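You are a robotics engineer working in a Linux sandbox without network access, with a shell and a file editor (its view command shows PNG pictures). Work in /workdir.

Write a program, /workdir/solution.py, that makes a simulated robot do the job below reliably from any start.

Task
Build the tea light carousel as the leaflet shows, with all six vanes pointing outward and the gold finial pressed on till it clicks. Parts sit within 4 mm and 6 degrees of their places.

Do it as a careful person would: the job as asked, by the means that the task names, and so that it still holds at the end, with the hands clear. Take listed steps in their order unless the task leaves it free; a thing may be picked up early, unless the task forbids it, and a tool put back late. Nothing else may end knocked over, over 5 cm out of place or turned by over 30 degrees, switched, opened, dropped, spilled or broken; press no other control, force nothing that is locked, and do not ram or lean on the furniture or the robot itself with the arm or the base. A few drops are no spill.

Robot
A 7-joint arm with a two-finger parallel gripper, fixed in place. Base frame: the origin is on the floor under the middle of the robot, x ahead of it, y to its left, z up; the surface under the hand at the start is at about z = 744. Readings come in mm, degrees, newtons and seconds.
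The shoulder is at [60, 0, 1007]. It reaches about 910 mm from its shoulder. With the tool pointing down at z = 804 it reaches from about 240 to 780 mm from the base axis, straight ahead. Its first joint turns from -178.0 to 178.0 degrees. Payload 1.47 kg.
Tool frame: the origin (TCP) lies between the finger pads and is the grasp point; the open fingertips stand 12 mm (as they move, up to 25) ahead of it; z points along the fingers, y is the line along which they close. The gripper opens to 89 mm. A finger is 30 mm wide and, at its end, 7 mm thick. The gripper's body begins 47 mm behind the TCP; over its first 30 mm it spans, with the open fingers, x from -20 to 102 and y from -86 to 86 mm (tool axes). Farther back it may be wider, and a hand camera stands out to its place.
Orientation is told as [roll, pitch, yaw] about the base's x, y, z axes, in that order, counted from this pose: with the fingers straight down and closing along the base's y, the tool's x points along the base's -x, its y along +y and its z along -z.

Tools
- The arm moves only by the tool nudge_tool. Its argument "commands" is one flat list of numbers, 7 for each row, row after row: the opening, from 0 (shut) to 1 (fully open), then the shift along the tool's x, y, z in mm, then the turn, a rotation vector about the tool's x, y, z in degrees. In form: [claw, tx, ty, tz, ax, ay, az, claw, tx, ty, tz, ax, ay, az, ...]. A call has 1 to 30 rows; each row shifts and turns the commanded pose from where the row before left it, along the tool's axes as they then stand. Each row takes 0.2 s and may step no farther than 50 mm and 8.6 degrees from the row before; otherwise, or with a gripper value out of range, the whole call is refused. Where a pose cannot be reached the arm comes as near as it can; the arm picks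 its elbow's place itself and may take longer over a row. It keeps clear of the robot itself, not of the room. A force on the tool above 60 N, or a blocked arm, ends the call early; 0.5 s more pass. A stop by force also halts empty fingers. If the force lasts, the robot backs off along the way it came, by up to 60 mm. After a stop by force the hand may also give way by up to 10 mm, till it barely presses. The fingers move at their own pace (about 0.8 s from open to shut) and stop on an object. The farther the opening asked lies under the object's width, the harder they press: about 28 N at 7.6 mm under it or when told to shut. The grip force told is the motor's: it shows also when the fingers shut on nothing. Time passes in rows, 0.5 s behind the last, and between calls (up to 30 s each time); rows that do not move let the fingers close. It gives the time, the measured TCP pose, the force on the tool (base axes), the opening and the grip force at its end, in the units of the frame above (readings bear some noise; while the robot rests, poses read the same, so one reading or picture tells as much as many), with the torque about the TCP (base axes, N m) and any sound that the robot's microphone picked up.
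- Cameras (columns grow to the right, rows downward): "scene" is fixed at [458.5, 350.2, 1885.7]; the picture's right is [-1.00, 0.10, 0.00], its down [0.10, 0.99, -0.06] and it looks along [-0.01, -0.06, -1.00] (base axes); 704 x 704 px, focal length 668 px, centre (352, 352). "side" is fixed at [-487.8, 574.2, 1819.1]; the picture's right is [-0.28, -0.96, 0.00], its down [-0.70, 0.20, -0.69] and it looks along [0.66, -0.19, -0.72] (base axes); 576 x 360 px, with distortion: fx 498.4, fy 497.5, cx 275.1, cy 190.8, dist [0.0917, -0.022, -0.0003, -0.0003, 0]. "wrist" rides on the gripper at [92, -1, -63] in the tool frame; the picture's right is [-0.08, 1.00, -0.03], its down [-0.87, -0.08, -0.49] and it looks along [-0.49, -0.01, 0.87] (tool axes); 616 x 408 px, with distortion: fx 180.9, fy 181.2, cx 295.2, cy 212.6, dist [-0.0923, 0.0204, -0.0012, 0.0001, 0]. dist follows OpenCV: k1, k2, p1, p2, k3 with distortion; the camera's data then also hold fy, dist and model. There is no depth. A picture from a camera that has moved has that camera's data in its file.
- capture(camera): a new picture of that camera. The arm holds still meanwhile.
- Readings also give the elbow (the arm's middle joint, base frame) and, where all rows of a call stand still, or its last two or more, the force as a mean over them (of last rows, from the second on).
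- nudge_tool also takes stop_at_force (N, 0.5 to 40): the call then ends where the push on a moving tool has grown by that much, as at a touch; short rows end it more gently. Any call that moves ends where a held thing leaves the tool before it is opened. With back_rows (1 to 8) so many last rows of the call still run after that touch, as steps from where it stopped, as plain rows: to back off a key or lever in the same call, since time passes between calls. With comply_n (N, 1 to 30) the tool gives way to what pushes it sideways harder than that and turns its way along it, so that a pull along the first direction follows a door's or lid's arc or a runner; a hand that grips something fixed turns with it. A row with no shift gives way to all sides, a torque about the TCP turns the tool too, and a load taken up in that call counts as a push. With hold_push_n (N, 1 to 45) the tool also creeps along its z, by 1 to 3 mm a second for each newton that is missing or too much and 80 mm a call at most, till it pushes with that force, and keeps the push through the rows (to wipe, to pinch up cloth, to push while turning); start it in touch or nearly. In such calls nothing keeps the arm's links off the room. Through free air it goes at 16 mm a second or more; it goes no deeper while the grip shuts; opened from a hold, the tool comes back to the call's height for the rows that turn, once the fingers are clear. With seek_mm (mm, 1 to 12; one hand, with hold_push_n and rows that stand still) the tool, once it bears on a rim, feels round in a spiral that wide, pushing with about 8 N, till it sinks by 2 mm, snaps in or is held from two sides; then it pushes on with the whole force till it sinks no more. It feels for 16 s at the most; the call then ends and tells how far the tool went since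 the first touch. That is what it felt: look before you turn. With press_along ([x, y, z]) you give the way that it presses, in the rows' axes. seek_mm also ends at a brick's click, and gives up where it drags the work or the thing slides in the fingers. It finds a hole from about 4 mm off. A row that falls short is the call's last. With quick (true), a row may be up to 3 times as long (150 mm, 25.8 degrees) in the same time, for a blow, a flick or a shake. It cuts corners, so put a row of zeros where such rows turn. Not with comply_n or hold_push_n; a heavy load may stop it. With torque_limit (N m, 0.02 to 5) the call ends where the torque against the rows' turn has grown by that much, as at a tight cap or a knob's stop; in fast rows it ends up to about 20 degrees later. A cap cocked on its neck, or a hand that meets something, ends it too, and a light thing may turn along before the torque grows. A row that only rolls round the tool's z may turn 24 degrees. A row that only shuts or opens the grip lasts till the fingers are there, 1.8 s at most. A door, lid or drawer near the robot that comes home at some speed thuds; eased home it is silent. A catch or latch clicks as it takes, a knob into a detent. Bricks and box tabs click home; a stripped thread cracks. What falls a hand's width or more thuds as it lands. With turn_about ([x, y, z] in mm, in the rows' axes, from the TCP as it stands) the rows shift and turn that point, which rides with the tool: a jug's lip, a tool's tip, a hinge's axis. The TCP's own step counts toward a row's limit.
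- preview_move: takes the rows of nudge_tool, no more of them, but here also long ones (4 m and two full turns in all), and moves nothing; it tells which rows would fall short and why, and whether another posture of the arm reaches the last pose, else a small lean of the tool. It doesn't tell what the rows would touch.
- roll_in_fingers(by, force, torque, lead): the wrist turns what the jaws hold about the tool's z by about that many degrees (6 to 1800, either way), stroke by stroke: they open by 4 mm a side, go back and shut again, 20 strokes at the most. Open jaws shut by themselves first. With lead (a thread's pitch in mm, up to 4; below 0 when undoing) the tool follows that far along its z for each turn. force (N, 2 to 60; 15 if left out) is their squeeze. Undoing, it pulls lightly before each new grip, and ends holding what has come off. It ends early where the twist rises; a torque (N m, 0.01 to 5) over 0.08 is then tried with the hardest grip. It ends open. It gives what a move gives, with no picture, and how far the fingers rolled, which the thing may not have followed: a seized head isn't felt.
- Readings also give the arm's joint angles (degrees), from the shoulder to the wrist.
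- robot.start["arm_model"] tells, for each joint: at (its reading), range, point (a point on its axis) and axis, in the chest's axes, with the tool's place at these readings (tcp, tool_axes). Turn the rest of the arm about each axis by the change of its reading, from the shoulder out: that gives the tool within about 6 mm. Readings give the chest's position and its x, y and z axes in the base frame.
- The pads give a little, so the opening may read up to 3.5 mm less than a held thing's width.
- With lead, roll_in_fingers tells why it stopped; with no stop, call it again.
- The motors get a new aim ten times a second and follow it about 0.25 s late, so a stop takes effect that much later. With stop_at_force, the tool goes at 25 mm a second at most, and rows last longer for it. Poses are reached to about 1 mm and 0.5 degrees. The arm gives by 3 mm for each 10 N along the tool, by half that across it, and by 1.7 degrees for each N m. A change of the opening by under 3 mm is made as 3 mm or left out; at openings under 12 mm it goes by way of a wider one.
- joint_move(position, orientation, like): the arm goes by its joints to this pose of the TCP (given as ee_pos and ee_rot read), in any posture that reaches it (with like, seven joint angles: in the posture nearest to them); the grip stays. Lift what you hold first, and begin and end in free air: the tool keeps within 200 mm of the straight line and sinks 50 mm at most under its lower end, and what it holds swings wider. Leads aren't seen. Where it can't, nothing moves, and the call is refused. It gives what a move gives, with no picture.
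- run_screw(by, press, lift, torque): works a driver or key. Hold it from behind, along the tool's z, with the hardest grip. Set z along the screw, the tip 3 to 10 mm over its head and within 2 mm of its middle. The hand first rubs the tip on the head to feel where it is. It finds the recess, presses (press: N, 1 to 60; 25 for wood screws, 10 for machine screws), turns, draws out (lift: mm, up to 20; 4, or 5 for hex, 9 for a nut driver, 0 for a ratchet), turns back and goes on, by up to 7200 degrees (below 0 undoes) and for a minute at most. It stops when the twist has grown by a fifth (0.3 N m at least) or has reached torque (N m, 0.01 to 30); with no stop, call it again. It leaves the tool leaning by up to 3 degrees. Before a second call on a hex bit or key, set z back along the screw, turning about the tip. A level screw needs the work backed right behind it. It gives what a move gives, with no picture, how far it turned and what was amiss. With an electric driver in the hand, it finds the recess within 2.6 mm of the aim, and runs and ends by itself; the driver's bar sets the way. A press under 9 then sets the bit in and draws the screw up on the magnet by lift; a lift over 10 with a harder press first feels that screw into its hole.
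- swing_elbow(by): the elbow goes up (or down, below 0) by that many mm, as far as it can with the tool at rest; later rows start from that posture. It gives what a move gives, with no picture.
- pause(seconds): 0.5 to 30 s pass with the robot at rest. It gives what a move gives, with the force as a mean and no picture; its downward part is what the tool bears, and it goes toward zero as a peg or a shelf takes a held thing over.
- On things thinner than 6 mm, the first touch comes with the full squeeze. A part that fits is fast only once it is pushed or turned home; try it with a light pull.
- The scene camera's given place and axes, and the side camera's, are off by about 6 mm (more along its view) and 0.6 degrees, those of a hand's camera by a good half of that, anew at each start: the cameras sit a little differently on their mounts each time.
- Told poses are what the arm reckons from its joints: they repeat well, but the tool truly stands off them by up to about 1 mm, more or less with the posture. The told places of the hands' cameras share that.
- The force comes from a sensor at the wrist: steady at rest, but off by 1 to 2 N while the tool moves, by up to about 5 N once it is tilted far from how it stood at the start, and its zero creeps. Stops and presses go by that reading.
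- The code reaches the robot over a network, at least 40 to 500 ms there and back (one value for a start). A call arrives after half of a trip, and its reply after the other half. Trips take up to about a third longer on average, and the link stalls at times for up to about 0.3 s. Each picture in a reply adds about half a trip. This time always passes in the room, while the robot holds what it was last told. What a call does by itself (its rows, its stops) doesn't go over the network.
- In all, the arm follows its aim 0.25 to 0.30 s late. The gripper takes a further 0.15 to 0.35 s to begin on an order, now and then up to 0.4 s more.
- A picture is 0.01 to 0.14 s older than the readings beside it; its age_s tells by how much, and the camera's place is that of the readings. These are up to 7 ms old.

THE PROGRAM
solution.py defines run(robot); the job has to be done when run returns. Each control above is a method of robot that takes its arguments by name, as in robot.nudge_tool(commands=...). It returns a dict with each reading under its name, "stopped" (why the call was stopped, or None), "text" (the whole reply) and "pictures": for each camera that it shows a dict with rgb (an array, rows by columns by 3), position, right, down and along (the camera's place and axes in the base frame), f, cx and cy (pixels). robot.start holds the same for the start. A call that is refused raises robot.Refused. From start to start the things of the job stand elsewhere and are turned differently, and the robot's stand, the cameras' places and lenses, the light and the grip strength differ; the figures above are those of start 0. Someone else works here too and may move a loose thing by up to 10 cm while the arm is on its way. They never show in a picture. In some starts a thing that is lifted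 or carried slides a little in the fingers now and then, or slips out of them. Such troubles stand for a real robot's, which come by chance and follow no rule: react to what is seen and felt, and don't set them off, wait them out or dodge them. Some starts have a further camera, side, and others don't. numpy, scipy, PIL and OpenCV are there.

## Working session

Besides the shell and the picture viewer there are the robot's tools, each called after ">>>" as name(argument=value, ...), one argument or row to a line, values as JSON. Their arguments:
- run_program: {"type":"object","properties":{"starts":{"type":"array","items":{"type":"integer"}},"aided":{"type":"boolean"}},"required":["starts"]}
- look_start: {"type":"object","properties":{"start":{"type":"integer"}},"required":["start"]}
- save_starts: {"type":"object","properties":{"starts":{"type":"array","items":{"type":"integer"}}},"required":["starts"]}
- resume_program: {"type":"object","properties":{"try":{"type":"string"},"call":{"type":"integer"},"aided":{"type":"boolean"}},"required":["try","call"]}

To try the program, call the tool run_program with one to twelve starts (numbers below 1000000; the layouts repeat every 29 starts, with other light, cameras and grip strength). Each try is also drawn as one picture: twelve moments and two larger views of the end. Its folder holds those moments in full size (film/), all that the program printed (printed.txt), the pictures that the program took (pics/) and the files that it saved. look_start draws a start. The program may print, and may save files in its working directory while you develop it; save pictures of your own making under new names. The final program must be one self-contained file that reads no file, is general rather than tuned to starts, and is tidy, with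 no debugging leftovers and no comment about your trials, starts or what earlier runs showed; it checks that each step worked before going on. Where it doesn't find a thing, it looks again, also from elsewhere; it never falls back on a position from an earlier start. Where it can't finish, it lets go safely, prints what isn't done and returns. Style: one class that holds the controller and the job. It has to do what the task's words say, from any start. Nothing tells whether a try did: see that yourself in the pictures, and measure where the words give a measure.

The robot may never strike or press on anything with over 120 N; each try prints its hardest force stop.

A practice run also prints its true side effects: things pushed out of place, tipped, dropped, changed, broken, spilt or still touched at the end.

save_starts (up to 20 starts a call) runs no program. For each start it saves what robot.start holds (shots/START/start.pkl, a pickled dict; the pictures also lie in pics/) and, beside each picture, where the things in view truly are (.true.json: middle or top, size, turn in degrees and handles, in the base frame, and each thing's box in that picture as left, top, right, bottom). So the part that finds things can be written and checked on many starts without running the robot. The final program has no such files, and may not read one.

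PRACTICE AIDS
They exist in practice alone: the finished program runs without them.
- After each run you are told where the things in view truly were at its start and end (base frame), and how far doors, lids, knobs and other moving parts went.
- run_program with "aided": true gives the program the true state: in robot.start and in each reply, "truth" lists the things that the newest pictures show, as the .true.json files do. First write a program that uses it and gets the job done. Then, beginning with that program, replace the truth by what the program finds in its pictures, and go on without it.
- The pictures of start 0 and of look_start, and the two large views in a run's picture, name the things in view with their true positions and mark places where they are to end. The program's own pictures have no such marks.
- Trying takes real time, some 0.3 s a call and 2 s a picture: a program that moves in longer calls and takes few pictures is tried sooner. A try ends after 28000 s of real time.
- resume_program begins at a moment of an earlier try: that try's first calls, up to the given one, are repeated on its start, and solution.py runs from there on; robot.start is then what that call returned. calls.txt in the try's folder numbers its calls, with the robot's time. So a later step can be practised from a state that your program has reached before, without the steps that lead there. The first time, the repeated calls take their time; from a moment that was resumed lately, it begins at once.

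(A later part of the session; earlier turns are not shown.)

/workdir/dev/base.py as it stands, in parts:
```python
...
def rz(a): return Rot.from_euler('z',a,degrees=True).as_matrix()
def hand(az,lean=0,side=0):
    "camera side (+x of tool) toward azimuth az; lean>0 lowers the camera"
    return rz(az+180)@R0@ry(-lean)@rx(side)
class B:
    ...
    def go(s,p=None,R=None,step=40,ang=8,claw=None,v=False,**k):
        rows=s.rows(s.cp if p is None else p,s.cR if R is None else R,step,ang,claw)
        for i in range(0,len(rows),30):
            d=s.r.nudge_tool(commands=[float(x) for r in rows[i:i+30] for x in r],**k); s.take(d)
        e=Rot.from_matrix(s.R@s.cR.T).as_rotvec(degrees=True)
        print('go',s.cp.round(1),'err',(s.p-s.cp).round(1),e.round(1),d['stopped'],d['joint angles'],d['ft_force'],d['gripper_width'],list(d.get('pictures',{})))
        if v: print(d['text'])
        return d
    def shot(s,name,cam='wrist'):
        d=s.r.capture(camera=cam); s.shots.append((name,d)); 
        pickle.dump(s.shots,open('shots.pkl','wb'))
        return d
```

```bash
cd /workdir; ls runs/002_start0 runs/002_start0/film; cut -c1-260 runs/002_start0/printed.txt | head -48; cat > dev/mont.py <<'E'
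import sys,pickle,cv2,numpy as np
def mont(ims,cols):
    h=max(i.shape[0] for i in ims);w=max(i.shape[1] for i in ims)
    rows=(len(ims)+cols-1)//cols
    M=np.zeros((rows*h,cols*w,3),np.uint8)
    for k,i in enumerate(ims): M[k//cols*h:k//cols*h+i.shape[0],k%cols*w:k%cols*w+i.shape[1]]=i
    return M
E
python3 - <<'E'
import sys; sys.path.insert(0,'dev')
from mont import *
S=pickle.load(open('runs/002_start0/shots.pkl','rb'))
print([n for n,d in S])
ims=[list(d['pictures'].values())[0]['rgb'][:,:,::-1] for n,d in S]
cv2.imwrite('v/a.png',mont(ims[1:13],3))
cv2.imwrite('v/b.png',mont(ims[13:22]+[ims[22],ims[24],ims[25]],3))
E
```

```text
runs/002_start0:
calls.txt
film
film.png
pics
printed.txt
shots.pkl
solution.py

runs/002_start0/film:
00_0s.png
01_5s.png
02_19s.png
03_24s.png
04_31s.png
05_42s.png
06_49s.png
07_61s.png
08_67s.png
09_72s.png
10_80s.png
11_80s.png
dict_keys(['stopped', 'text', 'time', 'ee_pos', 'ee_rot', 'ft_force', 'ft_torque', 'gripper_width', 'grip_force', 'joint angles', 'elbow', 'chest position', 'chest axes', 'truth', 'pictures', 'arm_model'])
go [ 400.  200. 1060.] err [-0.1  0.3 -0.3] [-0.1  0.  -0.2] None [57.8, -18.0, -23.2, 118.4, -7.2, 78.5, -82.7] [0.1, -0.1, -0.7] 88.8 []
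time: 2.2
ee_pos: [399.9, 200.3, 1059.7]
ee_rot: [-0.1, -0.1, -60.2]
ft_force: [0.1, -0.1, -0.7]
ft_torque: [0.02, 0.01, 0.01]
gripper_width: 88.8
grip_force: 0.0
joint angles: [57.8, -18.0, -23.2, 118.4, -7.2, 78.5, -82.7]
elbow: [54.0, -48.9, 1301.0]
joints allow a turn about the tool's z of: [270.0, -150.0]
chest position: [-0.0, 0.2, 1007.0]
chest axes: [[1.0, 0.0, 0.0], [0.0, 1.0, -0.0001], [0.0, 0.0001, 1.0]]
taken dict_keys(['stopped', 'text', 'taken', 'truth', 'pictures'])
would fall short: row 3 (row 3: the arm would meet the robot's body; short by 0.0 mm and 48.0 degrees; another posture of the arm reaches the last pose)
go [ 154.  443. 1000.] err [-1.2  0.9 -0.3] [-0.2 -0.1  0.1] None [72.0, -4.1, 6.1, 116.1, 0.3, 68.2, -42.1] [0.2, 0.0, 0.5] 88.8 []
go [154. 443. 790.] err [-0.2  0.7  0. ] [-0.1  0.  -0. ] None [75.6, 14.2, 2.5, 131.9, -1.2, 34.0, -41.1] [0.1, -0.2, 0.6] 88.8 []

go [154. 443. 790.] err [ 0.  -0.3  0.2] [-0.1 -0.  -0. ] None [84.9, 26.7, -0.3, 111.2, -15.7, 63.9, -25.7] [-1.0, -0.6, -0.2] 88.8 []

go [113. 454. 790.] err [-0.   0.5 -0.4] [-0.2 -0.1  0.1] None [80.8, 25.8, -5.6, 113.2, 22.6, 61.5, 30.9] [0.0, 0.3, 0.4] 88.8 []

go [113. 454. 790.] err [0.7 0.  0.7] [ 0.1 -0.  -0.3] None [93.4, 14.8, -10.0, 131.3, 4.5, 34.0, 50.4] [0.0, 0.3, 0.3] 88.8 []

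go [130.3 464.  800. ] err [ 0.1  0.2 -0.3] [0.  0.1 0. ] None [121.9, 14.4, -35.9, 138.4, -52.6, 21.1, 106.3] [0.2, -0.6, -0.2] 88.8 []

go [113. 484. 790.] err [-1.5  0.8  0.2] [ 0.2 -0.1  0.3] None [80.1, 18.0, -2.6, 128.7, 47.2, 34.5, 67.5] [0.4, 0.5, 0.6] 88.8 []

go [113. 484. 830.] err [-1.  -0.1 -0.3] [ 0.  -0.1 -0. ] None [80.6, 12.4, -4.0, 129.0, 41.8, 38.7, 73.5] [0.1, 0.7, 0.5] 88.8 []
go [148. 593. 830.] err [-1.4  0.6  1.3] [ 0.   0.  -0.1] None [79.2, 33.2, 3.0, 94.0, -2.0, 52.8, -7.0] [0.2, -0.1, -0.1] 88.8 []
go [148. 593. 790.] err [-0.5 -0.1  0.6] [0.  0.1 0. ] None [80.6, 36.9, 1.2, 95.3, -0.9, 47.9, -7.8] [0.2, 0.2, 0.1] 88.8 []
go [148. 593. 790.] err [-0.5  0.3 -0.2] [ 0.2  0.1 -0. ] None [82.8, 63.3, 0.2, 47.1, -3.1, 94.3, -6.6] [-1.2, -0.1, 0.1] 88.8 []
go [148. 593. 830.] err [-1.4 -0.2 -1.3] [ 0.1  0.1 -0. ] None [82.8, 61.4, 0.4, 44.2, -3.2, 99.2, -6.8] [-1.2, -0.6, -0.5] 88.8 []
go [371. 478. 850.] err [-0.3 -0.3  0.9] [ 0.1 -0.2 -0.2] None [59.8, 26.0, -3.2, 102.1, 1.6, 51.8, -33.9] [0.5, -0.4, 0.0] 88.8 []
go [371. 478. 810.] err [-0.5  0.3  0.4] [-0.  -0.1  0. ] None [59.3, 29.9, -2.6, 103.4, 1.7, 46.8, -34.0] [0.2, -0.1, 0.0] 88.8 []
go [371. 478. 810.] err [0.5 0.2 1. ] [ 0.2 -0.  -0.1] None [65.6, 48.2, -6.0, 71.2, -7.4, 82.6, -26.8] [-0.8, -0.1, 0.7] 88.8 []
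go [371. 478. 850.] err [-0.8  0.6 -0.3] [ 0.2  0.1 -0. ] None [65.5, 45.6, -5.8, 69.2, -7.7, 87.2, -27.5] [-0.9, 0.1, 0.5] 88.8 []
go [290. 317. 835.] err [0.1 1.2 0.5] [-0.  -0.1  0. ] None [61.2, -2.0, -7.1, 143.4, -0.5, 38.5, -35.5] [0.2, 0.3, 0.3] 88.8 []
go [290. 317. 795.] err [-0.4  0.6  0.7] [-0.1  0.   0. ] None [60.9, 4.0, -6.6, 144.9, 0.8, 31.2, -36.4] [-0.1, 0.3, 0.1] 88.8 []
go [290. 317. 795.] err [-0.3 -0.1  0.1] [0.1 0.  0. ] None [65.7, 17.5, -5.6, 124.6, -12.0, 60.4, -21.8] [-1.0, 0.3, 0.7] 88.8 []
go [290. 317. 835.] err [-0.8  0.5  0.4] [ 0.2 -0.1  0. ] None [65.6, 12.8, -5.1, 123.3, -11.9, 66.3, -22.7] [-0.9, 0.0, 0.1] 88.8 []
go [442. 207. 855.] err [-1.1  1.3  0.5] [-0.2 -0.1  0.2] None [45.7, 2.8, -17.0, 133.8, 0.9, 43.5, -62.2] [0.0, 0.3, 0.0] 88.8 []
go [442. 207. 815.] err [-0.9  1.3  1. ] [-0.2 -0.   0.2] None [45.1, 8.0, -16.2, 135.4, 3.3, 37.0, -63.9] [0.2, 0.1, 0.1] 88.8 []
go [442. 207. 815.] err [-0.5  1.   0.9] [-0.  -0.1 -0.1] None [58.0, 18.6, -21.4, 121.5, -15.7, 57.4, -42.8] [-1.7, 0.4, 0.8] 88.8 []
go [ 442.  252. 1010.] err [-0.5  1.   0.9] [ 0.1 -0.1  0.2] None [57.4, -4.1, -23.2, 113.9, -1.7, 69.8, 34.8] [0.1, 0.4, 0.0] 88.8 []
go [ 480.   98. 1000.] err [-0.3  1.6  1.2] [ 0.1 -0.1  0.2] None [51.9, -10.8, -36.0, 120.6, -6.7, 68.2, 18.7] [-0.2, 0.5, 0.2] 88.8 []
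go [470.  98. 975.] err [-0.5  0.6  1.1] [-0.2 -0.2  0.2] None [48.8, 8.3, -39.8, 105.8, 7.9, 87.7, 6.5] [-0.1, 0.8, 0.5] 88.8 []
['a', 'vane', 'vane', 'vane', 'vane', 'vane', 'vane', 'hub', 'hub', 'rack', 'rack', 'tt', 'tt', 'base', 'base', 'sp', 'sp', 'tree', 'tree', 'fin', 'fin', 'leaf', 'side', 'scene', 'leaf', 'side', 'scene']
```

View /workdir/v/a.png

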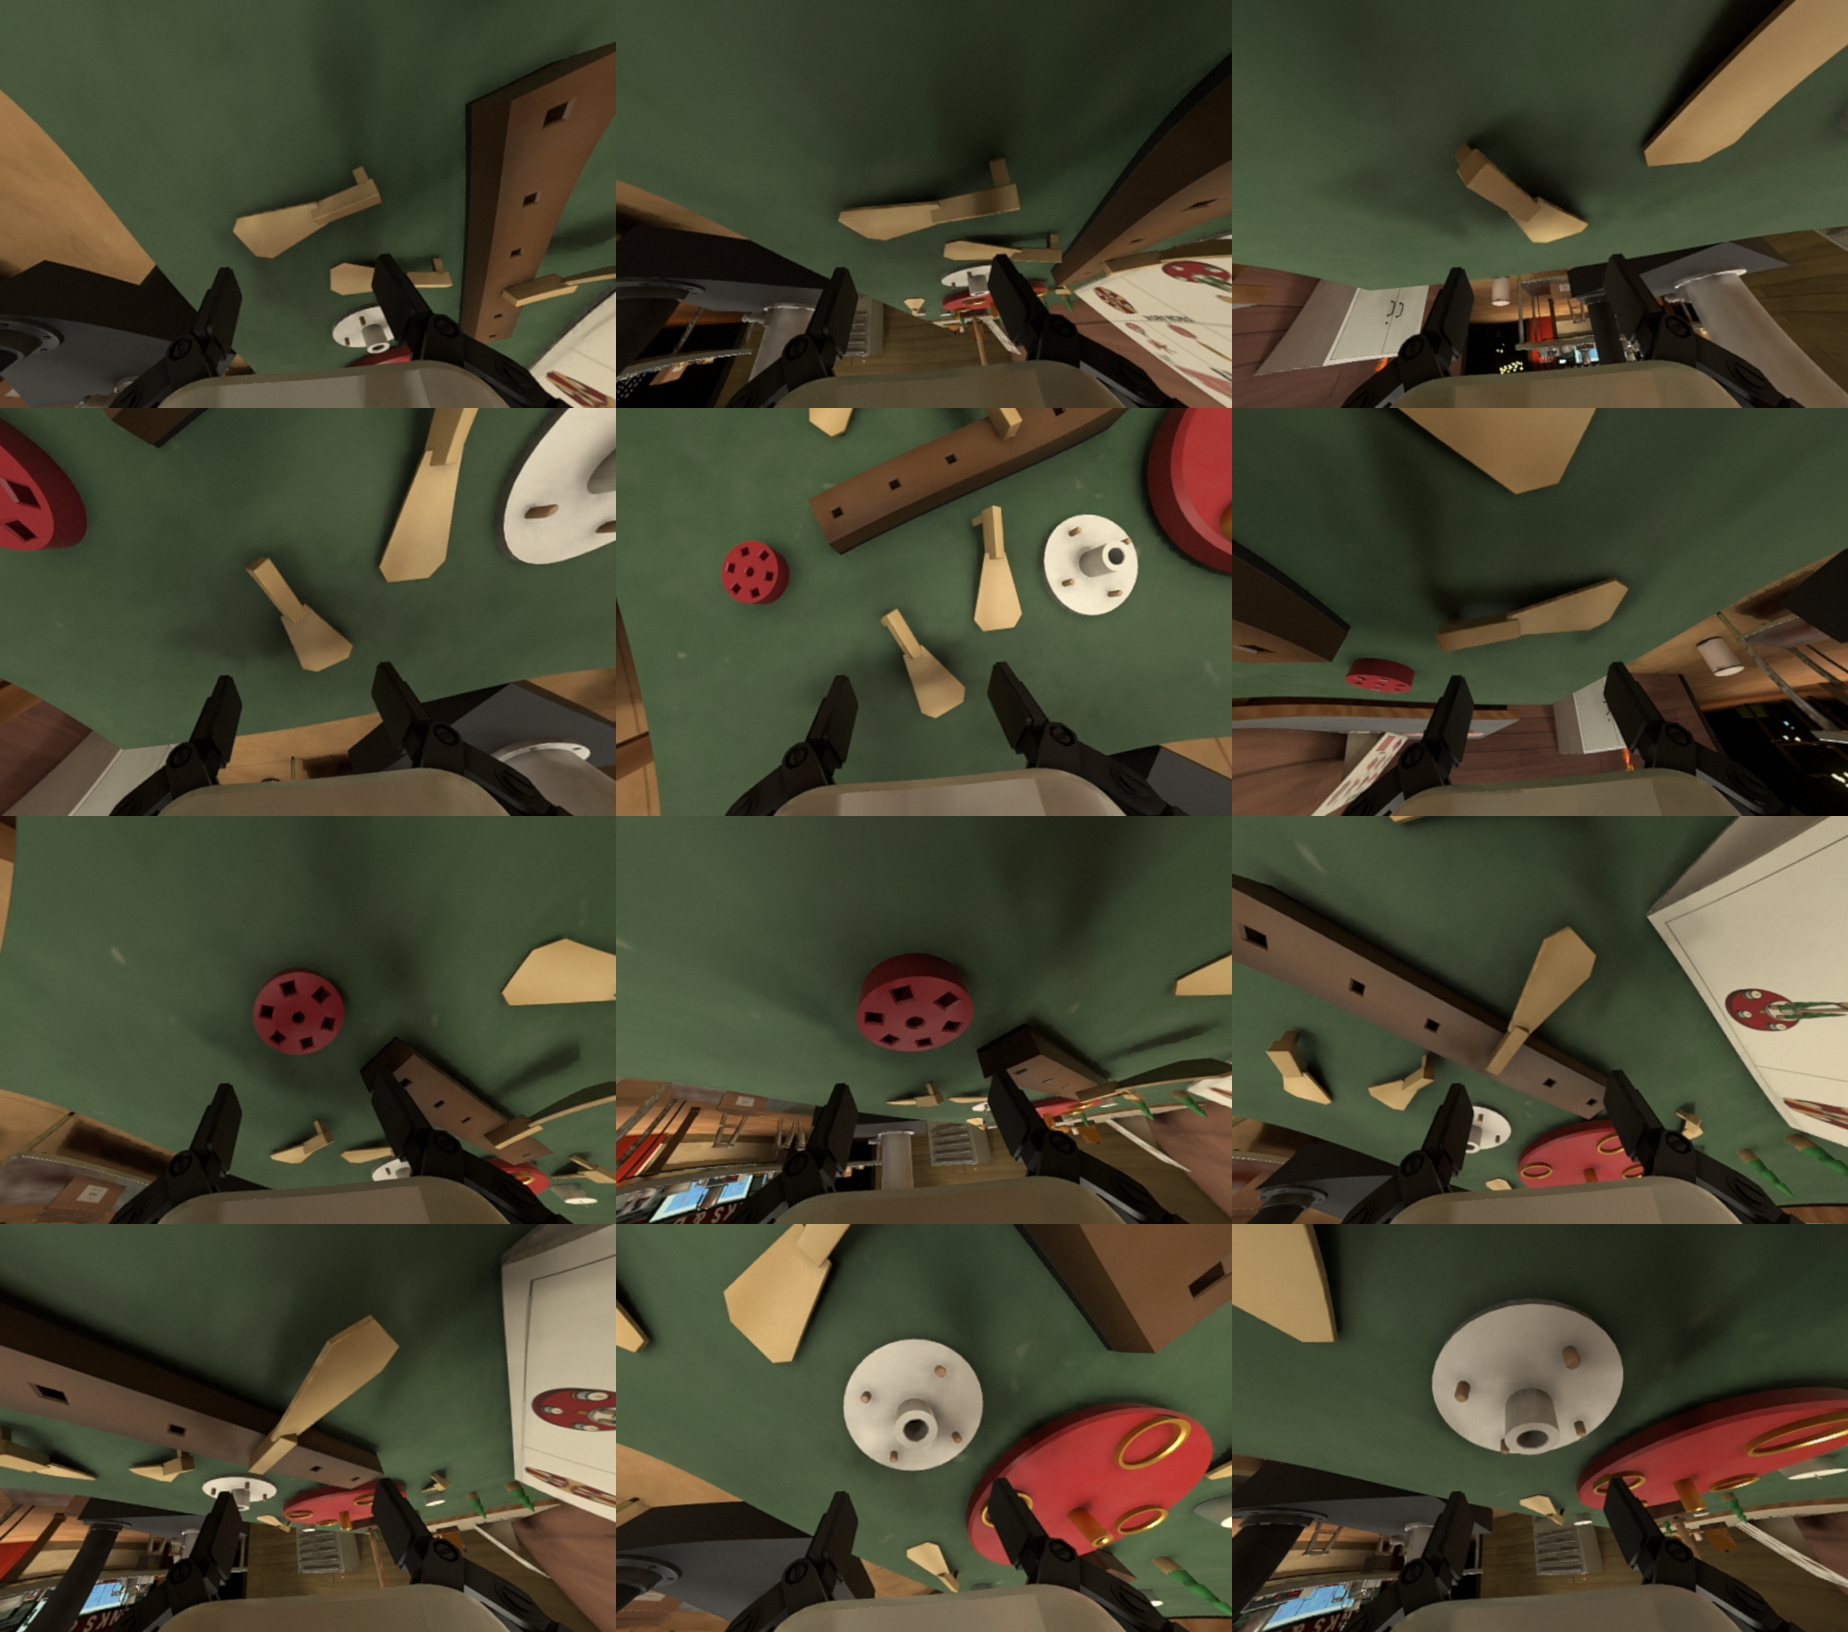

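View /workdir/v/b.png

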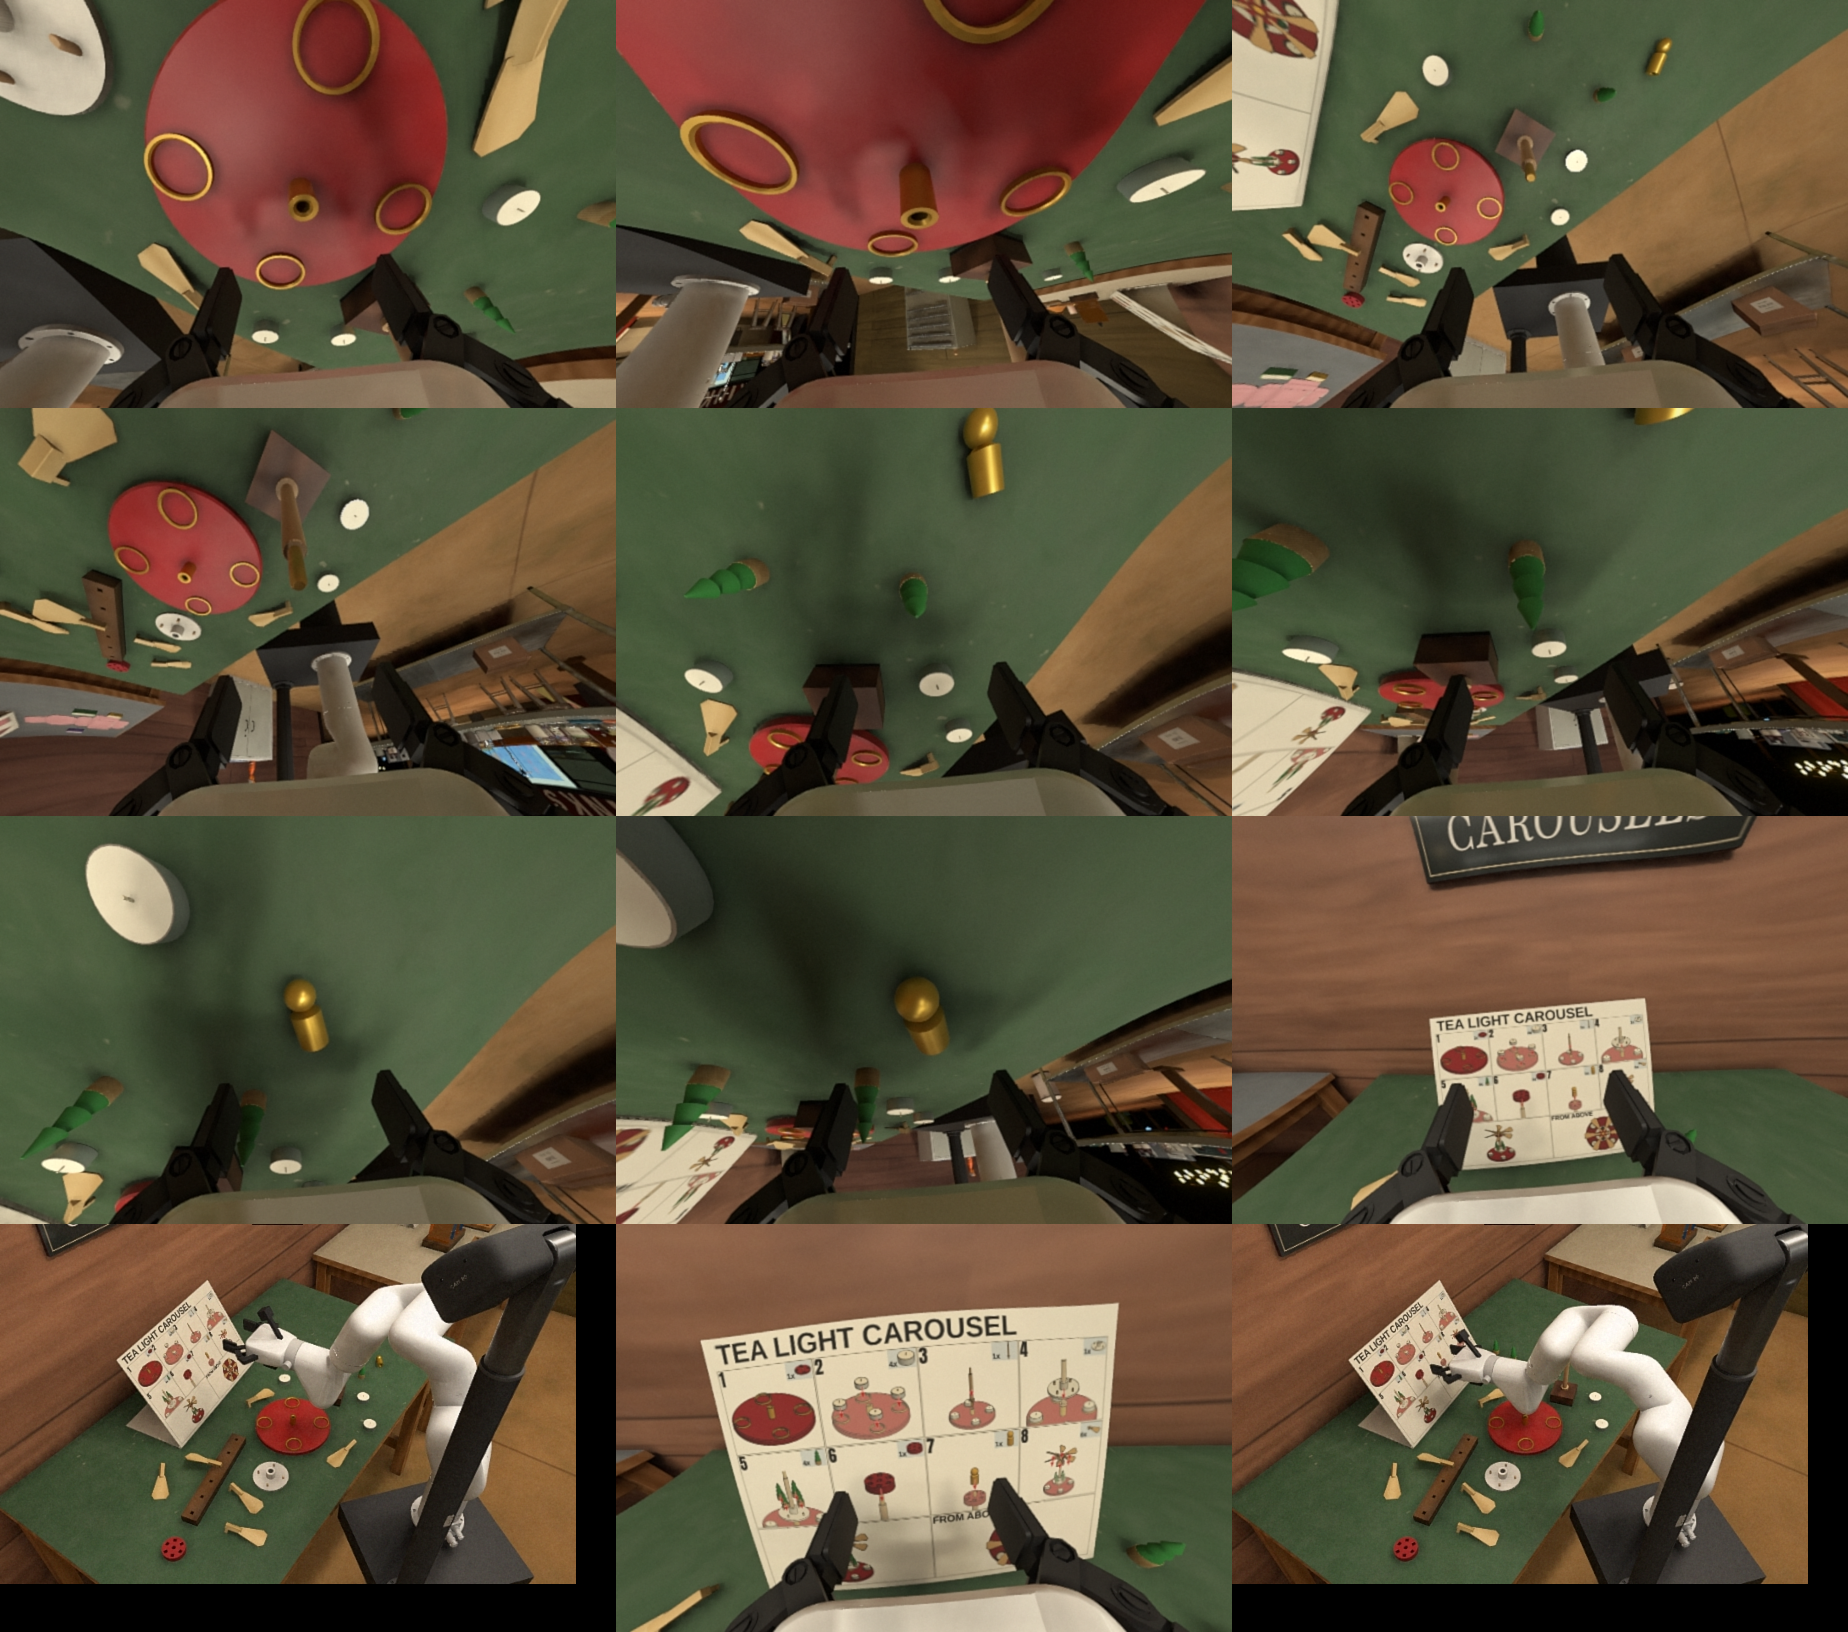

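```bash
cd /workdir; python3 - <<'E'
import pickle,json,numpy as np
from scipy.spatial.transform import Rotation as Rot
R0=np.diag([-1.,1,-1])
for i in range(20):
    s=pickle.load(open(f'shots/{i}/start.pkl','rb')); w=s['pictures']['wrist']; sc=s['pictures']['scene']
    R=Rot.from_euler('xyz',s['ee_rot'],degrees=True).as_matrix()@R0
    print(i,(R.T@(w['position']-s['ee_pos'])).round(0),(R.T@w['along']).round(2),(R.T@w['right']).round(2),w['f'],w['cx'],w['cy'],w['dist'][:2],'scene',sc['position'].round(),sc['along'].round(2),'dist' in sc)
for t in json.load(open('shots/4/pics/000_scene.true.json'))['things']: print(t['name'],t['centre'],t['yaw'],t['tilt'],t['foot_top_z'])
s=pickle.load(open('shots/4/start.pkl','rb'));c=s['pictures']['scene']
for u,v in [(427,410),(145,487),(281,338),(255,345)]:
    d=c['along']+c['right']*(u-352)/c['f']+c['down']*(v-352)/c['f']; print(c['position']+d*(740-c['position'][2])/d[2])
E
```

```text
0 [ 92.  -1. -64.] [-0.49 -0.01  0.87] [-0.08  1.   -0.03] 180.9 295.2 212.6 [-0.0923  0.0204] scene [ 458.  350. 1886.] [-0.01 -0.06 -1.  ] False
1 [ 88.   5. -70.] [-0.54 -0.06  0.84] [-0.05  1.    0.04] 178.0 292.0 197.8 [-0.0778  0.0182] scene [ 850.  220. 1890.] [-0.28 -0.13 -0.95] False
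2 [ 87.  -3. -69.] [-0.54  0.02  0.84] [-0.01  1.   -0.04] 168.9 298.3 191.8 [-0.0807  0.0133] scene [ 229. -202. 1923.] [ 0.11  0.02 -0.99] False
3 [ 84.   4. -65.] [-0.47 -0.04  0.88] [0.06 1.   0.07] 198.1 300.5 201.4 [-0.0354  0.0244] scene [ 209.  197. 1938.] [ 0.09  0.11 -0.99] False
4 [ 92.  -2. -66.] [-0.54 -0.01  0.84] [-0.06  1.   -0.02] 280.4 302.1 196.5 [-0.0682 -0.0021] scene [  18.  154. 2220.] [ 0.3   0.12 -0.95] False
5 [ 87.   7. -63.] [-0.57 -0.05  0.82] [0.03 1.   0.09] 214.7 307.8 198.1 [-0.0924  0.0069] scene [ 512.  -76. 1975.] [-0.05  0.12 -0.99] False
6 [ 86.  -2. -69.] [-0.51  0.06  0.86] [ 0.04  1.   -0.04] 228.0 322.7 200.0 [-0.0754  0.0448] scene [ 224.  403. 1847.] [ 0.25 -0.28 -0.93] False
7 [ 91.   4. -64.] [-0.51 -0.01  0.86] [-0.07  1.   -0.03] 189.1 315.4 213.4 [-0.0218  0.0183] scene [ 262.  -86. 1890.] [ 0.12  0.17 -0.98] False
8 [ 86.   1. -66.] [-0.58  0.02  0.81] [0.05 1.   0.01] 206.7 293.3 206.3 [-0.0874  0.032 ] scene [ 123.  352. 1888.] [ 0.22  0.04 -0.97] False
9 [ 90.  -1. -64.] [-0.58 -0.04  0.81] [0.05 1.   0.08] 169.3 302.3 202.2 [-0.0236  0.0133] scene [ 795. -185. 1836.] [-0.27  0.15 -0.95] False
10 [ 93.  -1. -70.] [-0.51 -0.    0.86] [-0.08  1.   -0.04] 160.3 296.8 197.8 [-0.0393  0.0112] scene [  94.  224. 1878.] [ 0.24  0.08 -0.97] False
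11 [ 94.  -1. -65.] [-0.52  0.01  0.85] [0.04 1.   0.01] 203.2 307.6 201.4 [-0.0885  0.0347] scene [ 176. -296. 1819.] [ 0.22  0.16 -0.96] False
12 [ 92.  -2. -69.] [-0.54 -0.04  0.84] [-0.1   1.   -0.02] 168.2 320.6 208.6 [-0.0283  0.0125] scene [ 173. -417. 1842.] [ 0.24  0.31 -0.92] False
13 [ 93.  -3. -64.] [-0.54  0.05  0.84] [ 0.06  1.   -0.02] 168.3 289.5 197.3 [-0.038   0.0029] scene [ 413.  114. 1905.] [-0.01  0.2  -0.98] False
14 [ 88.  -3. -66.] [-0.45 -0.04  0.89] [0.04 1.   0.06] 234.6 309.7 201.2 [-0.051   0.0515] scene [ 287.  -93. 1834.] [ 0.24  0.17 -0.96] False
15 [ 87.  -0. -68.] [-0.51  0.    0.86] [0.03 1.   0.02] 215.4 326.5 212.0 [-0.0915  0.0103] scene [ 150.   43. 1878.] [ 0.22 -0.22 -0.95] False
16 [ 94.   1. -68.] [-0.46  0.06  0.89] [ 0.11  0.99 -0.02] 246.7 307.4 195.2 [-0.0463 -0.0031] scene [ 596.   18. 1915.] [-0.07  0.17 -0.98] False
17 [ 86.   6. -66.] [-0.5  -0.03  0.87] [-0.09  1.   -0.01] 179.1 298.7 203.0 [-0.0971  0.0198] scene [  18. -258. 2130.] [ 0.32  0.15 -0.93] False
18 [ 86.   4. -67.] [-0.5   0.04  0.87] [ 0.07  1.   -0.01] 182.1 319.0 214.4 [-0.0569  0.0186] scene [ 435.  -38. 1876.] [ 0.04  0.21 -0.98] False
19 [ 89.  -4. -65.] [-0.46  0.04  0.89] [ 0.04  1.   -0.02] 167.3 318.4 210.7 [-0.0824  0.0144] scene [ 326. -109. 1819.] [ 0.11  0.32 -0.94] False
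carousel base [595.0, 297.0, 755.0] -50.0 0 [730.0, 780.0]
tea light [708.0, 19.0, 738.0] 155.0 0 [730.0, 746.0]
tea light [301.0, 267.0, 738.0] 11.0 0 [730.0, 746.0]
tea light [781.0, -103.0, 738.0] 23.0 0 [730.0, 746.0]
tea light [371.0, 223.0, 738.0] 124.0 0 [730.0, 746.0]
carousel spindle [642.0, 141.0, 837.0] -31.0 0 [736.0, 938.0]
turntable [270.0, 366.0, 744.0] -26.0 0 [730.0, 758.0]
fir tree [778.0, 188.0, 759.0] 85.0 0 [730.0, 787.0]
fir tree [494.0, -21.0, 759.0] -60.0 0 [730.0, 787.0]
fir tree [584.0, -18.0, 759.0] -98.0 0 [730.0, 787.0]
fir tree [416.0, 75.0, 759.0] -173.0 0 [730.0, 787.0]
vane hub [434.0, 263.0, 738.0] 150.0 0 [730.0, 746.0]
wooden vane [408.0, 635.0, 737.0] 75.0 30 [705.0, 770.0]
wooden vane [124.0, 578.0, 738.0] -70.0 40 [706.0, 770.0]
wooden vane [272.0, 753.0, 737.0] 73.0 30 [705.0, 770.0]
wooden vane [238.0, 503.0, 737.0] 31.0 30 [705.0, 770.0]
[436.81572048 169.63737464 740.        ]
[124.4003207  587.33276215 740.        ]
[469.44155554 471.49497131 740.        ]
[439.04720005 511.44592072 740.        ]
```

```bash
cd /workdir; cat dev/base.py > solution.py; cat >> solution.py <<'E'
def u(az): return np.array([np.cos(np.radians(az)),np.sin(np.radians(az)),0])
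def run(robot):
    b=B(robot)
    def orbit(nm,c0,views,up=900):
        first=True
        for az,lean,off,z in views:
            c=np.array([*c0,z])-off*u(az)
            if first:
                b.go([*b.cp[:2],max(up,b.cp[2])]); b.go([*c[:2],max(up,z)],hand(az)); first=False
            b.go(c,hand(az,lean)); d=b.shot(nm); d['pose']=(b.p,b.R)
    orbit('flip',[124,578],[(80,0,30,775),(-10,20,30,775),(-70,20,30,775),(20,-30,20,780),(110,20,30,775),(190,20,30,775)])
    orbit('vane',[408,635],[(160,20,30,775),(80,20,30,775),(0,20,30,775),(-80,15,30,780),(20,-25,20,780)])
    orbit('rack',[469,471],[(-60,20,30,810),(30,20,30,810),(120,20,30,810),(195,10,30,810)])
    orbit('tt',[270,366],[(140,20,30,790),(50,0,50,790),(-40,20,30,790)])
    orbit('hub',[434,263],[(-70,0,60,780),(30,0,60,790),(120,20,40,780)])
    orbit('fin',[437,170],[(120,10,30,780),(30,0,60,780),(-70,20,30,775)])
    orbit('tree',[494,-21],[(-90,30,40,800),(0,0,60,820),(60,25,40,810)])
    orbit('tea',[781,-103],[(60,0,50,780),(-60,0,50,780),(-100,20,30,775)],up=1000)
    orbit('spin',[642,141],[(-100,0,40,990),(-100,-90,90,880),(-100,-90,90,850)],up=1050)
    orbit('base',[595,297],[(120,0,50,830),(60,0,50,830),(160,0,50,830)],up=1050)
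    b.go([595,297,1050]); b.go([500,330,1300],hand(30,-90))
    b.go([450,330,1650],hand(30,-90-20))
    for c in [1,0.6,0.3,0]:
        b.go(claw=c); d=b.shot('g','scene'); d['pose']=(b.p,b.R); d['w']=b.last['gripper_width']
    b.go(R=hand(30,-110)@rz(90))
    for c in [0,1]:
        b.go(claw=c); d=b.shot('g','scene'); d['pose']=(b.p,b.R); d['w']=b.last['gripper_width']
    pickle.dump(b.shots,open('shots.pkl','wb'))
E
```

```text
(no output)
```

>>> run_program(
  starts=[4],
)

```text
start 4: the program ran to its end; ended at 136 s after 108 calls; force stops 0; side effects: carousel rack was pushed out of place; picture: runs/003_start4/film.png
truly, at the start (base frame, mm): carousel base middle [595.0, 297.0, 755.0], turned -50.0 degrees; tea light middle [708.0, 19.0, 738.0], turned 155.0 degrees; tea light middle [301.0, 267.0, 738.0], turned 11.0 degrees; tea light middle [781.0, -103.0, 738.0], turned 23.0 degrees; tea light middle [371.0, 223.0, 738.0], turned 124.0 degrees; carousel spindle middle [642.0, 141.0, 837.0], turned -31.0 degrees; turntable middle [270.0, 366.0, 744.0], turned -26.0 degrees; fir tree middle [778.0, 188.0, 759.0], turned 85.0 degrees; fir tree middle [494.0, -21.0, 759.0], turned -60.0 degrees; fir tree middle [584.0, -18.0, 759.0], turned -98.0 degrees; fir tree middle [416.0, 75.0, 759.0], turned -173.0 degrees; vane hub middle [434.0, 263.0, 738.0], turned 150.0 degrees; wooden vane middle [408.0, 635.0, 737.0], turned 75.0 degrees; wooden vane middle [124.0, 578.0, 738.0], turned -70.0 degrees; wooden vane middle [272.0, 753.0, 737.0], turned 73.0 degrees; wooden vane middle [238.0, 503.0, 737.0], turned 31.0 degrees
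truly, at the end (base frame, mm): carousel base middle [595.0, 297.0, 755.0], turned -50.0 degrees; tea light middle [708.0, 19.0, 738.0], turned 155.0 degrees; tea light middle [301.0, 267.0, 738.0], turned 11.0 degrees; tea light middle [781.0, -103.0, 738.0], turned 23.0 degrees; tea light middle [371.0, 223.0, 738.0], turned 124.0 degrees; carousel spindle middle [642.0, 141.0, 837.0], turned -31.0 degrees; turntable middle [270.0, 366.0, 744.0], turned -26.0 degrees; fir tree middle [778.0, 188.0, 759.0], turned 85.0 degrees; fir tree middle [494.0, -21.0, 759.0], turned -60.0 degrees; fir tree middle [584.0, -18.0, 759.0], turned -98.0 degrees; fir tree middle [416.0, 75.0, 759.0], turned -173.0 degrees; vane hub middle [434.0, 263.0, 738.0], turned 150.0 degrees; wooden vane middle [457.0, 645.0, 737.0], turned 112.0 degrees; wooden vane middle [124.0, 578.0, 738.0], turned -70.0 degrees; wooden vane middle [272.0, 753.0, 737.0], turned 73.0 degrees; wooden vane middle [238.0, 503.0, 737.0], turned 31.0 degrees
]
go [657.6 229.6 850. ] err [-291.1  179.9   20.5] [ 12.4 -14.  155.1] stopped in row 1: the arm was blocked (forearm on something outside); the commanded pose is now the measured one [2.7, 77.2, 45.9, 139.6, -31.9, -94.7, -40.6] [0.0, -0.5, -0.2] 88.8 []
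go [ 657.6  229.6 1050. ] err [-268.6  139.4   15.2] [ 12.4 -13.9 155.3] None [-31.8, 52.5, 84.9, 158.4, -8.4, -74.4, -37.6] [-0.2, -0.5, -0.2] 88.8 []
go [ 620.   253.7 1050. ] err [-206.4   79.     5.2] [ 12.1 -13.9 154.9] None [6.6, 52.7, 84.0, 58.8, 135.8, -95.5, -26.2] [0.2, 0.0, -0.2] 88.8 []
go [620.  253.7 830. ] err [-232.3  123.7    9.8] [ 12.1 -14.1 155.3] None [4.6, 60.4, 71.6, 86.4, 130.4, -65.5, -17.0] [0.0, -0.2, 0.0] 88.8 []
go [570.  253.7 830. ] err [-136.8  103.7    1.4] [ 12.2 -13.9 155.3] None [7.6, 58.1, 58.8, 76.6, 141.7, -64.1, 28.1] [-0.2, -0.2, -0.2] 88.8 []
go [642.  279.9 830. ] err [-284.7   82.5   11.1] [ 12.1 -14.3 155.3] None [-1.9, 62.0, 80.3, 98.5, 123.5, -65.6, -47.1] [0.2, -0.4, 0.3] 88.8 []
go [ 595.  297. 1050.] err [-177.3  -12.5   -5.6] [ 12.3 -14.1 155.1] None [-7.9, 52.6, 91.2, 73.2, 136.2, -92.2, -65.6] [0.2, -0.3, 0.1] 88.8 []
go [ 500.  330. 1300.] err [ -76.2  -52.7 -242.1] [ 15.3 106.2 -58.8] None [10.3, 39.7, 48.7, 57.4, 162.0, -94.6, -80.6] [0.2, -0.1, -0.1] 88.8 []
go [ 450.  330. 1650.] err [   0.7  -81.6 -594. ] [ 18.8 123.6 -49.9] None [19.3, 36.8, 20.8, 53.6, 175.3, -94.6, -94.6] [0.1, -0.3, 0.0] 88.8 []
go [ 450.  330. 1650.] err [ 5.000e-01 -8.150e+01 -5.941e+02] [ 18.8 123.6 -49.9] None [19.3, 36.8, 20.9, 53.7, 175.3, -94.6, -94.6] [0.0, -0.2, 0.0] 88.8 []
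go [ 450.  330. 1650.] err [ 5.000e-01 -8.150e+01 -5.941e+02] [ 18.8 123.6 -49.9] None [19.3, 36.8, 20.9, 53.7, 175.3, -94.6, -94.6] [0.0, -0.2, 0.0] 52.8 []
go [ 450.  330. 1650.] err [ 5.000e-01 -8.150e+01 -5.941e+02] [ 18.8 123.6 -49.9] None [19.3, 36.8, 20.9, 53.7, 175.3, -94.6, -94.6] [0.0, -0.3, 0.0] 26.8 []
go [ 450.  330. 1650.] err [ 5.000e-01 -8.150e+01 -5.941e+02] [ 18.8 123.6 -49.9] None [19.3, 36.8, 20.9, 53.7, 175.3, -94.6, -94.6] [-0.1, -0.3, -0.1] 0.0 []
go [ 450.  330. 1650.] err [   0.7  -81.5 -593.7] [ 18.8 123.6 -50.2] None [20.3, 36.9, 18.8, 53.1, 176.5, -94.9, -5.2] [0.2, -0.3, 0.1] 0.0 []
go [ 450.  330. 1650.] err [   0.8  -81.6 -593.8] [ 18.6 123.6 -50.1] None [20.3, 37.0, 18.8, 53.1, 176.4, -95.0, -5.3] [0.1, -0.4, -0.1] 0.0 []
go [ 450.  330. 1650.] err [   0.8  -81.6 -593.8] [ 18.6 123.6 -50.1] None [20.3, 37.0, 18.8, 53.1, 176.4, -95.0, -5.3] [0.0, -0.4, 0.0] 88.8 []
```

```bash
cd /workdir; ls runs; grep -v "None" runs/003_start4/printed.txt | cut -c1-250 | head
```

```text
002_start0
003_start4
go [293.  346.7 790. ] err [145.4  91.9 -27.2] [11.6 -7.4 74. ] stopped in row 3: the arm was blocked (hand on something outside); the commanded pose is now the measured one [-23.4, 84.3, 79.4, 119.4, -111.2, 57.0, -108.6] [-1.1, -0.6, 4.5] 89.2 []
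go [657.6 229.6 880. ] err [-281.3  179.6    2.4] [ 12.4 -13.7 155.1] stopped in row 8: the arm was blocked; the commanded pose is now the measured one [5.0, 71.0, 43.7, 139.8, -28.6, -95.1, -34.6] [-0.2, -0.3, -0.1] 88.8 []
go [657.6 229.6 850. ] err [-291.1  179.9   20.5] [ 12.4 -14.  155.1] stopped in row 1: the arm was blocked (forearm on something outside); the commanded pose is now the measured one [2.7, 77.2, 45.9, 139.6, -31.9, -94.7, -40.6] [0.0, -0.5, -0.2] 88.
```

```bash
cd /workdir; sed -n 13,34p runs/003_start4/printed.txt | cut -c1-170; python3 - <<'E'
import sys; sys.path.insert(0,'dev')
from mont import *
S=pickle.load(open('runs/003_start4/shots.pkl','rb'))
ims=[list(d['pictures'].values())[0]['rgb'][:,:,::-1] for n,d in S]
cv2.imwrite('v/a.png',mont([ims[i][20:330,70:550] for i in [0,1,2,3,4,5,6,7,8,11,12,13]],3))
E
```

```text
go [378. 635. 775.] err [ 26.1 -23.    0.2] [ -1.9  -1.  136.5] None [67.6, 79.8, -1.1, 21.8, -19.0, 85.4, -66.2] [-0.1, 0.0, -0.2] 88.8 []
go [402.8 664.5 780. ] err [  0.1 -53.8  -5.3] [   5.3   -6.3 -144.4] None [67.7, 79.5, -1.3, 22.2, -18.7, 85.5, -65.2] [0.1, -0.1, -0.1] 88.8 []
go [389.2 628.2 780. ] err [ 11.9 -15.8  -5.7] [-51.3  10.1 119.5] None [68.4, 76.8, -7.9, 27.0, -9.2, 82.6, -78.0] [-0.1, 0.0, 0.1] 88.8 []
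go [389.2 628.2 900. ] err [   0.4   -9.8 -111.3] [-51.2   9.7 119.4] None [70.0, 76.1, -10.9, 26.0, -6.0, 84.2, -78.1] [-0.2, 0.0, -0.1] 88.8 []
go [454. 497. 900.] err [ -63.9  121.9 -111. ] [  14.5  -20.3 -153.4] None [70.3, 75.7, -11.2, 27.0, -6.3, 83.5, -76.9] [0.0, -0.2, -0.3] 88.8 []
go [454. 497. 810.] err [-60.8 116.7 -40.9] [  -0.    -4.4 -155.5] None [71.7, 79.6, -15.3, 24.0, -6.2, 84.2, -75.9] [-0.2, -0.1, -0.5] 88.8 []
go [443. 456. 810.] err [-56.4 199.3 -42.1] [ 1.000e-01 -4.200e+00 -1.552e+02] None [61.5, 55.0, 4.2, 73.3, -14.5, 35.1, -161.0] [-0.1, 0.1, 0.1] 88.8 []
go [484. 445. 810.] err [-113.   207.9  -42.5] [ -1.8   3.4 148.2] None [23.0, 89.1, 84.4, 69.9, -89.3, 68.0, -175.2] [0.0, 0.0, 0.1] 88.8 []
go [498.  478.8 810. ] err [-126.9  173.1  -41.9] [ 5.6 -5.3 73.2] None [22.8, 88.9, 84.3, 70.1, -89.1, 67.9, -175.2] [-0.1, 0.0, -0.2] 88.8 []
go [498.  478.8 900. ] err [-128.6  161.8  -42.7] [ 5.6 -5.3 73.3] None [20.2, 81.8, 89.5, 73.3, -84.2, 74.9, -174.7] [0.1, -0.4, 0.0] 88.8 []
go [293.  346.7 900. ] err [145.1  62.2 -70.6] [ 5.6 -5.8 73.5] None [-18.1, 78.2, 90.4, 107.2, -79.6, 79.5, -124.8] [-0.2, -0.1, 0.1] 88.8 []
go [293.  346.7 790. ] err [145.4  91.9 -27.2] [11.6 -7.4 74. ] stopped in row 3: the arm was blocked (hand on something outside); the commanded pose is now the measured 
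go [237.9 327.7 790. ] err [205.1  52.7 -40.2] [10.3 -7.4 74.1] None [-26.1, 90.1, 85.6, 113.2, -91.0, 74.2, -37.3] [0.0, 0.8, 3.2] 89.6 []
go [247.  385.3 790. ] err [142.7  18.7 -35.5] [10.  -7.3 74.4] None [-11.6, 87.3, 85.8, 98.4, -71.3, 86.8, 49.2] [-0.3, -0.3, 2.0] 88.8 []
go [247.  385.3 900. ] err [143.2  -3.1 -37.9] [10.1 -7.3 74.1] None [-15.5, 80.0, 95.6, 99.7, -62.5, 95.0, 50.2] [-0.2, -0.2, 0.0] 88.8 []
go [413.5 319.4 900. ] err [ 86.3 201.9  -9.8] [10.  -7.2 73.7] None [6.3, 75.7, 88.6, 70.9, -73.2, 82.2, 73.3] [0.1, -0.5, 0.0] 88.8 []
go [413.5 319.4 780. ] err [ 85.8 226.7  -6.7] [10.  -7.4 73.8] None [10.7, 84.4, 80.7, 68.3, -78.7, 72.2, 73.4] [0.2, 0.1, -0.2] 88.8 []
go [382. 233. 790.] err [190.5 258.4 -18.2] [10.1 -7.6 74. ] None [6.1, 86.9, 83.6, 62.6, -79.8, 74.9, -36.7] [-0.3, 0.0, -0.1] 88.8 []
go [454.  228.4 780. ] err [143.4 331.5  -4.2] [10.2 -7.6 74.2] None [13.2, 86.9, 78.5, 61.0, -97.3, 60.7, -114.0] [-0.2, -0.3, 0.3] 88.8 []
go [454.  228.4 900. ] err [142.7 306.5  -7.2] [10.4 -7.6 74. ] None [7.1, 77.0, 85.0, 67.7, -91.0, 69.6, -115.3] [-0.3, -0.1, -0.1] 88.8 []
go [452. 144. 900.] err [186.8 379.3  -9.4] [  6.2 -16.9  72.8] None [26.9, 80.2, 86.0, 26.6, -81.1, 80.2, -139.7] [-0.6, 0.3, -0.3] 88.8 []
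go [452. 144. 780.] err [206.4 406.9  -4.2] [  6.6 -16.5  73. ] None [25.3, 89.9, 77.3, 33.3, -87.3, 59.7, -131.9] [-0.7, -0.7, 0.4] 88.8 []
```

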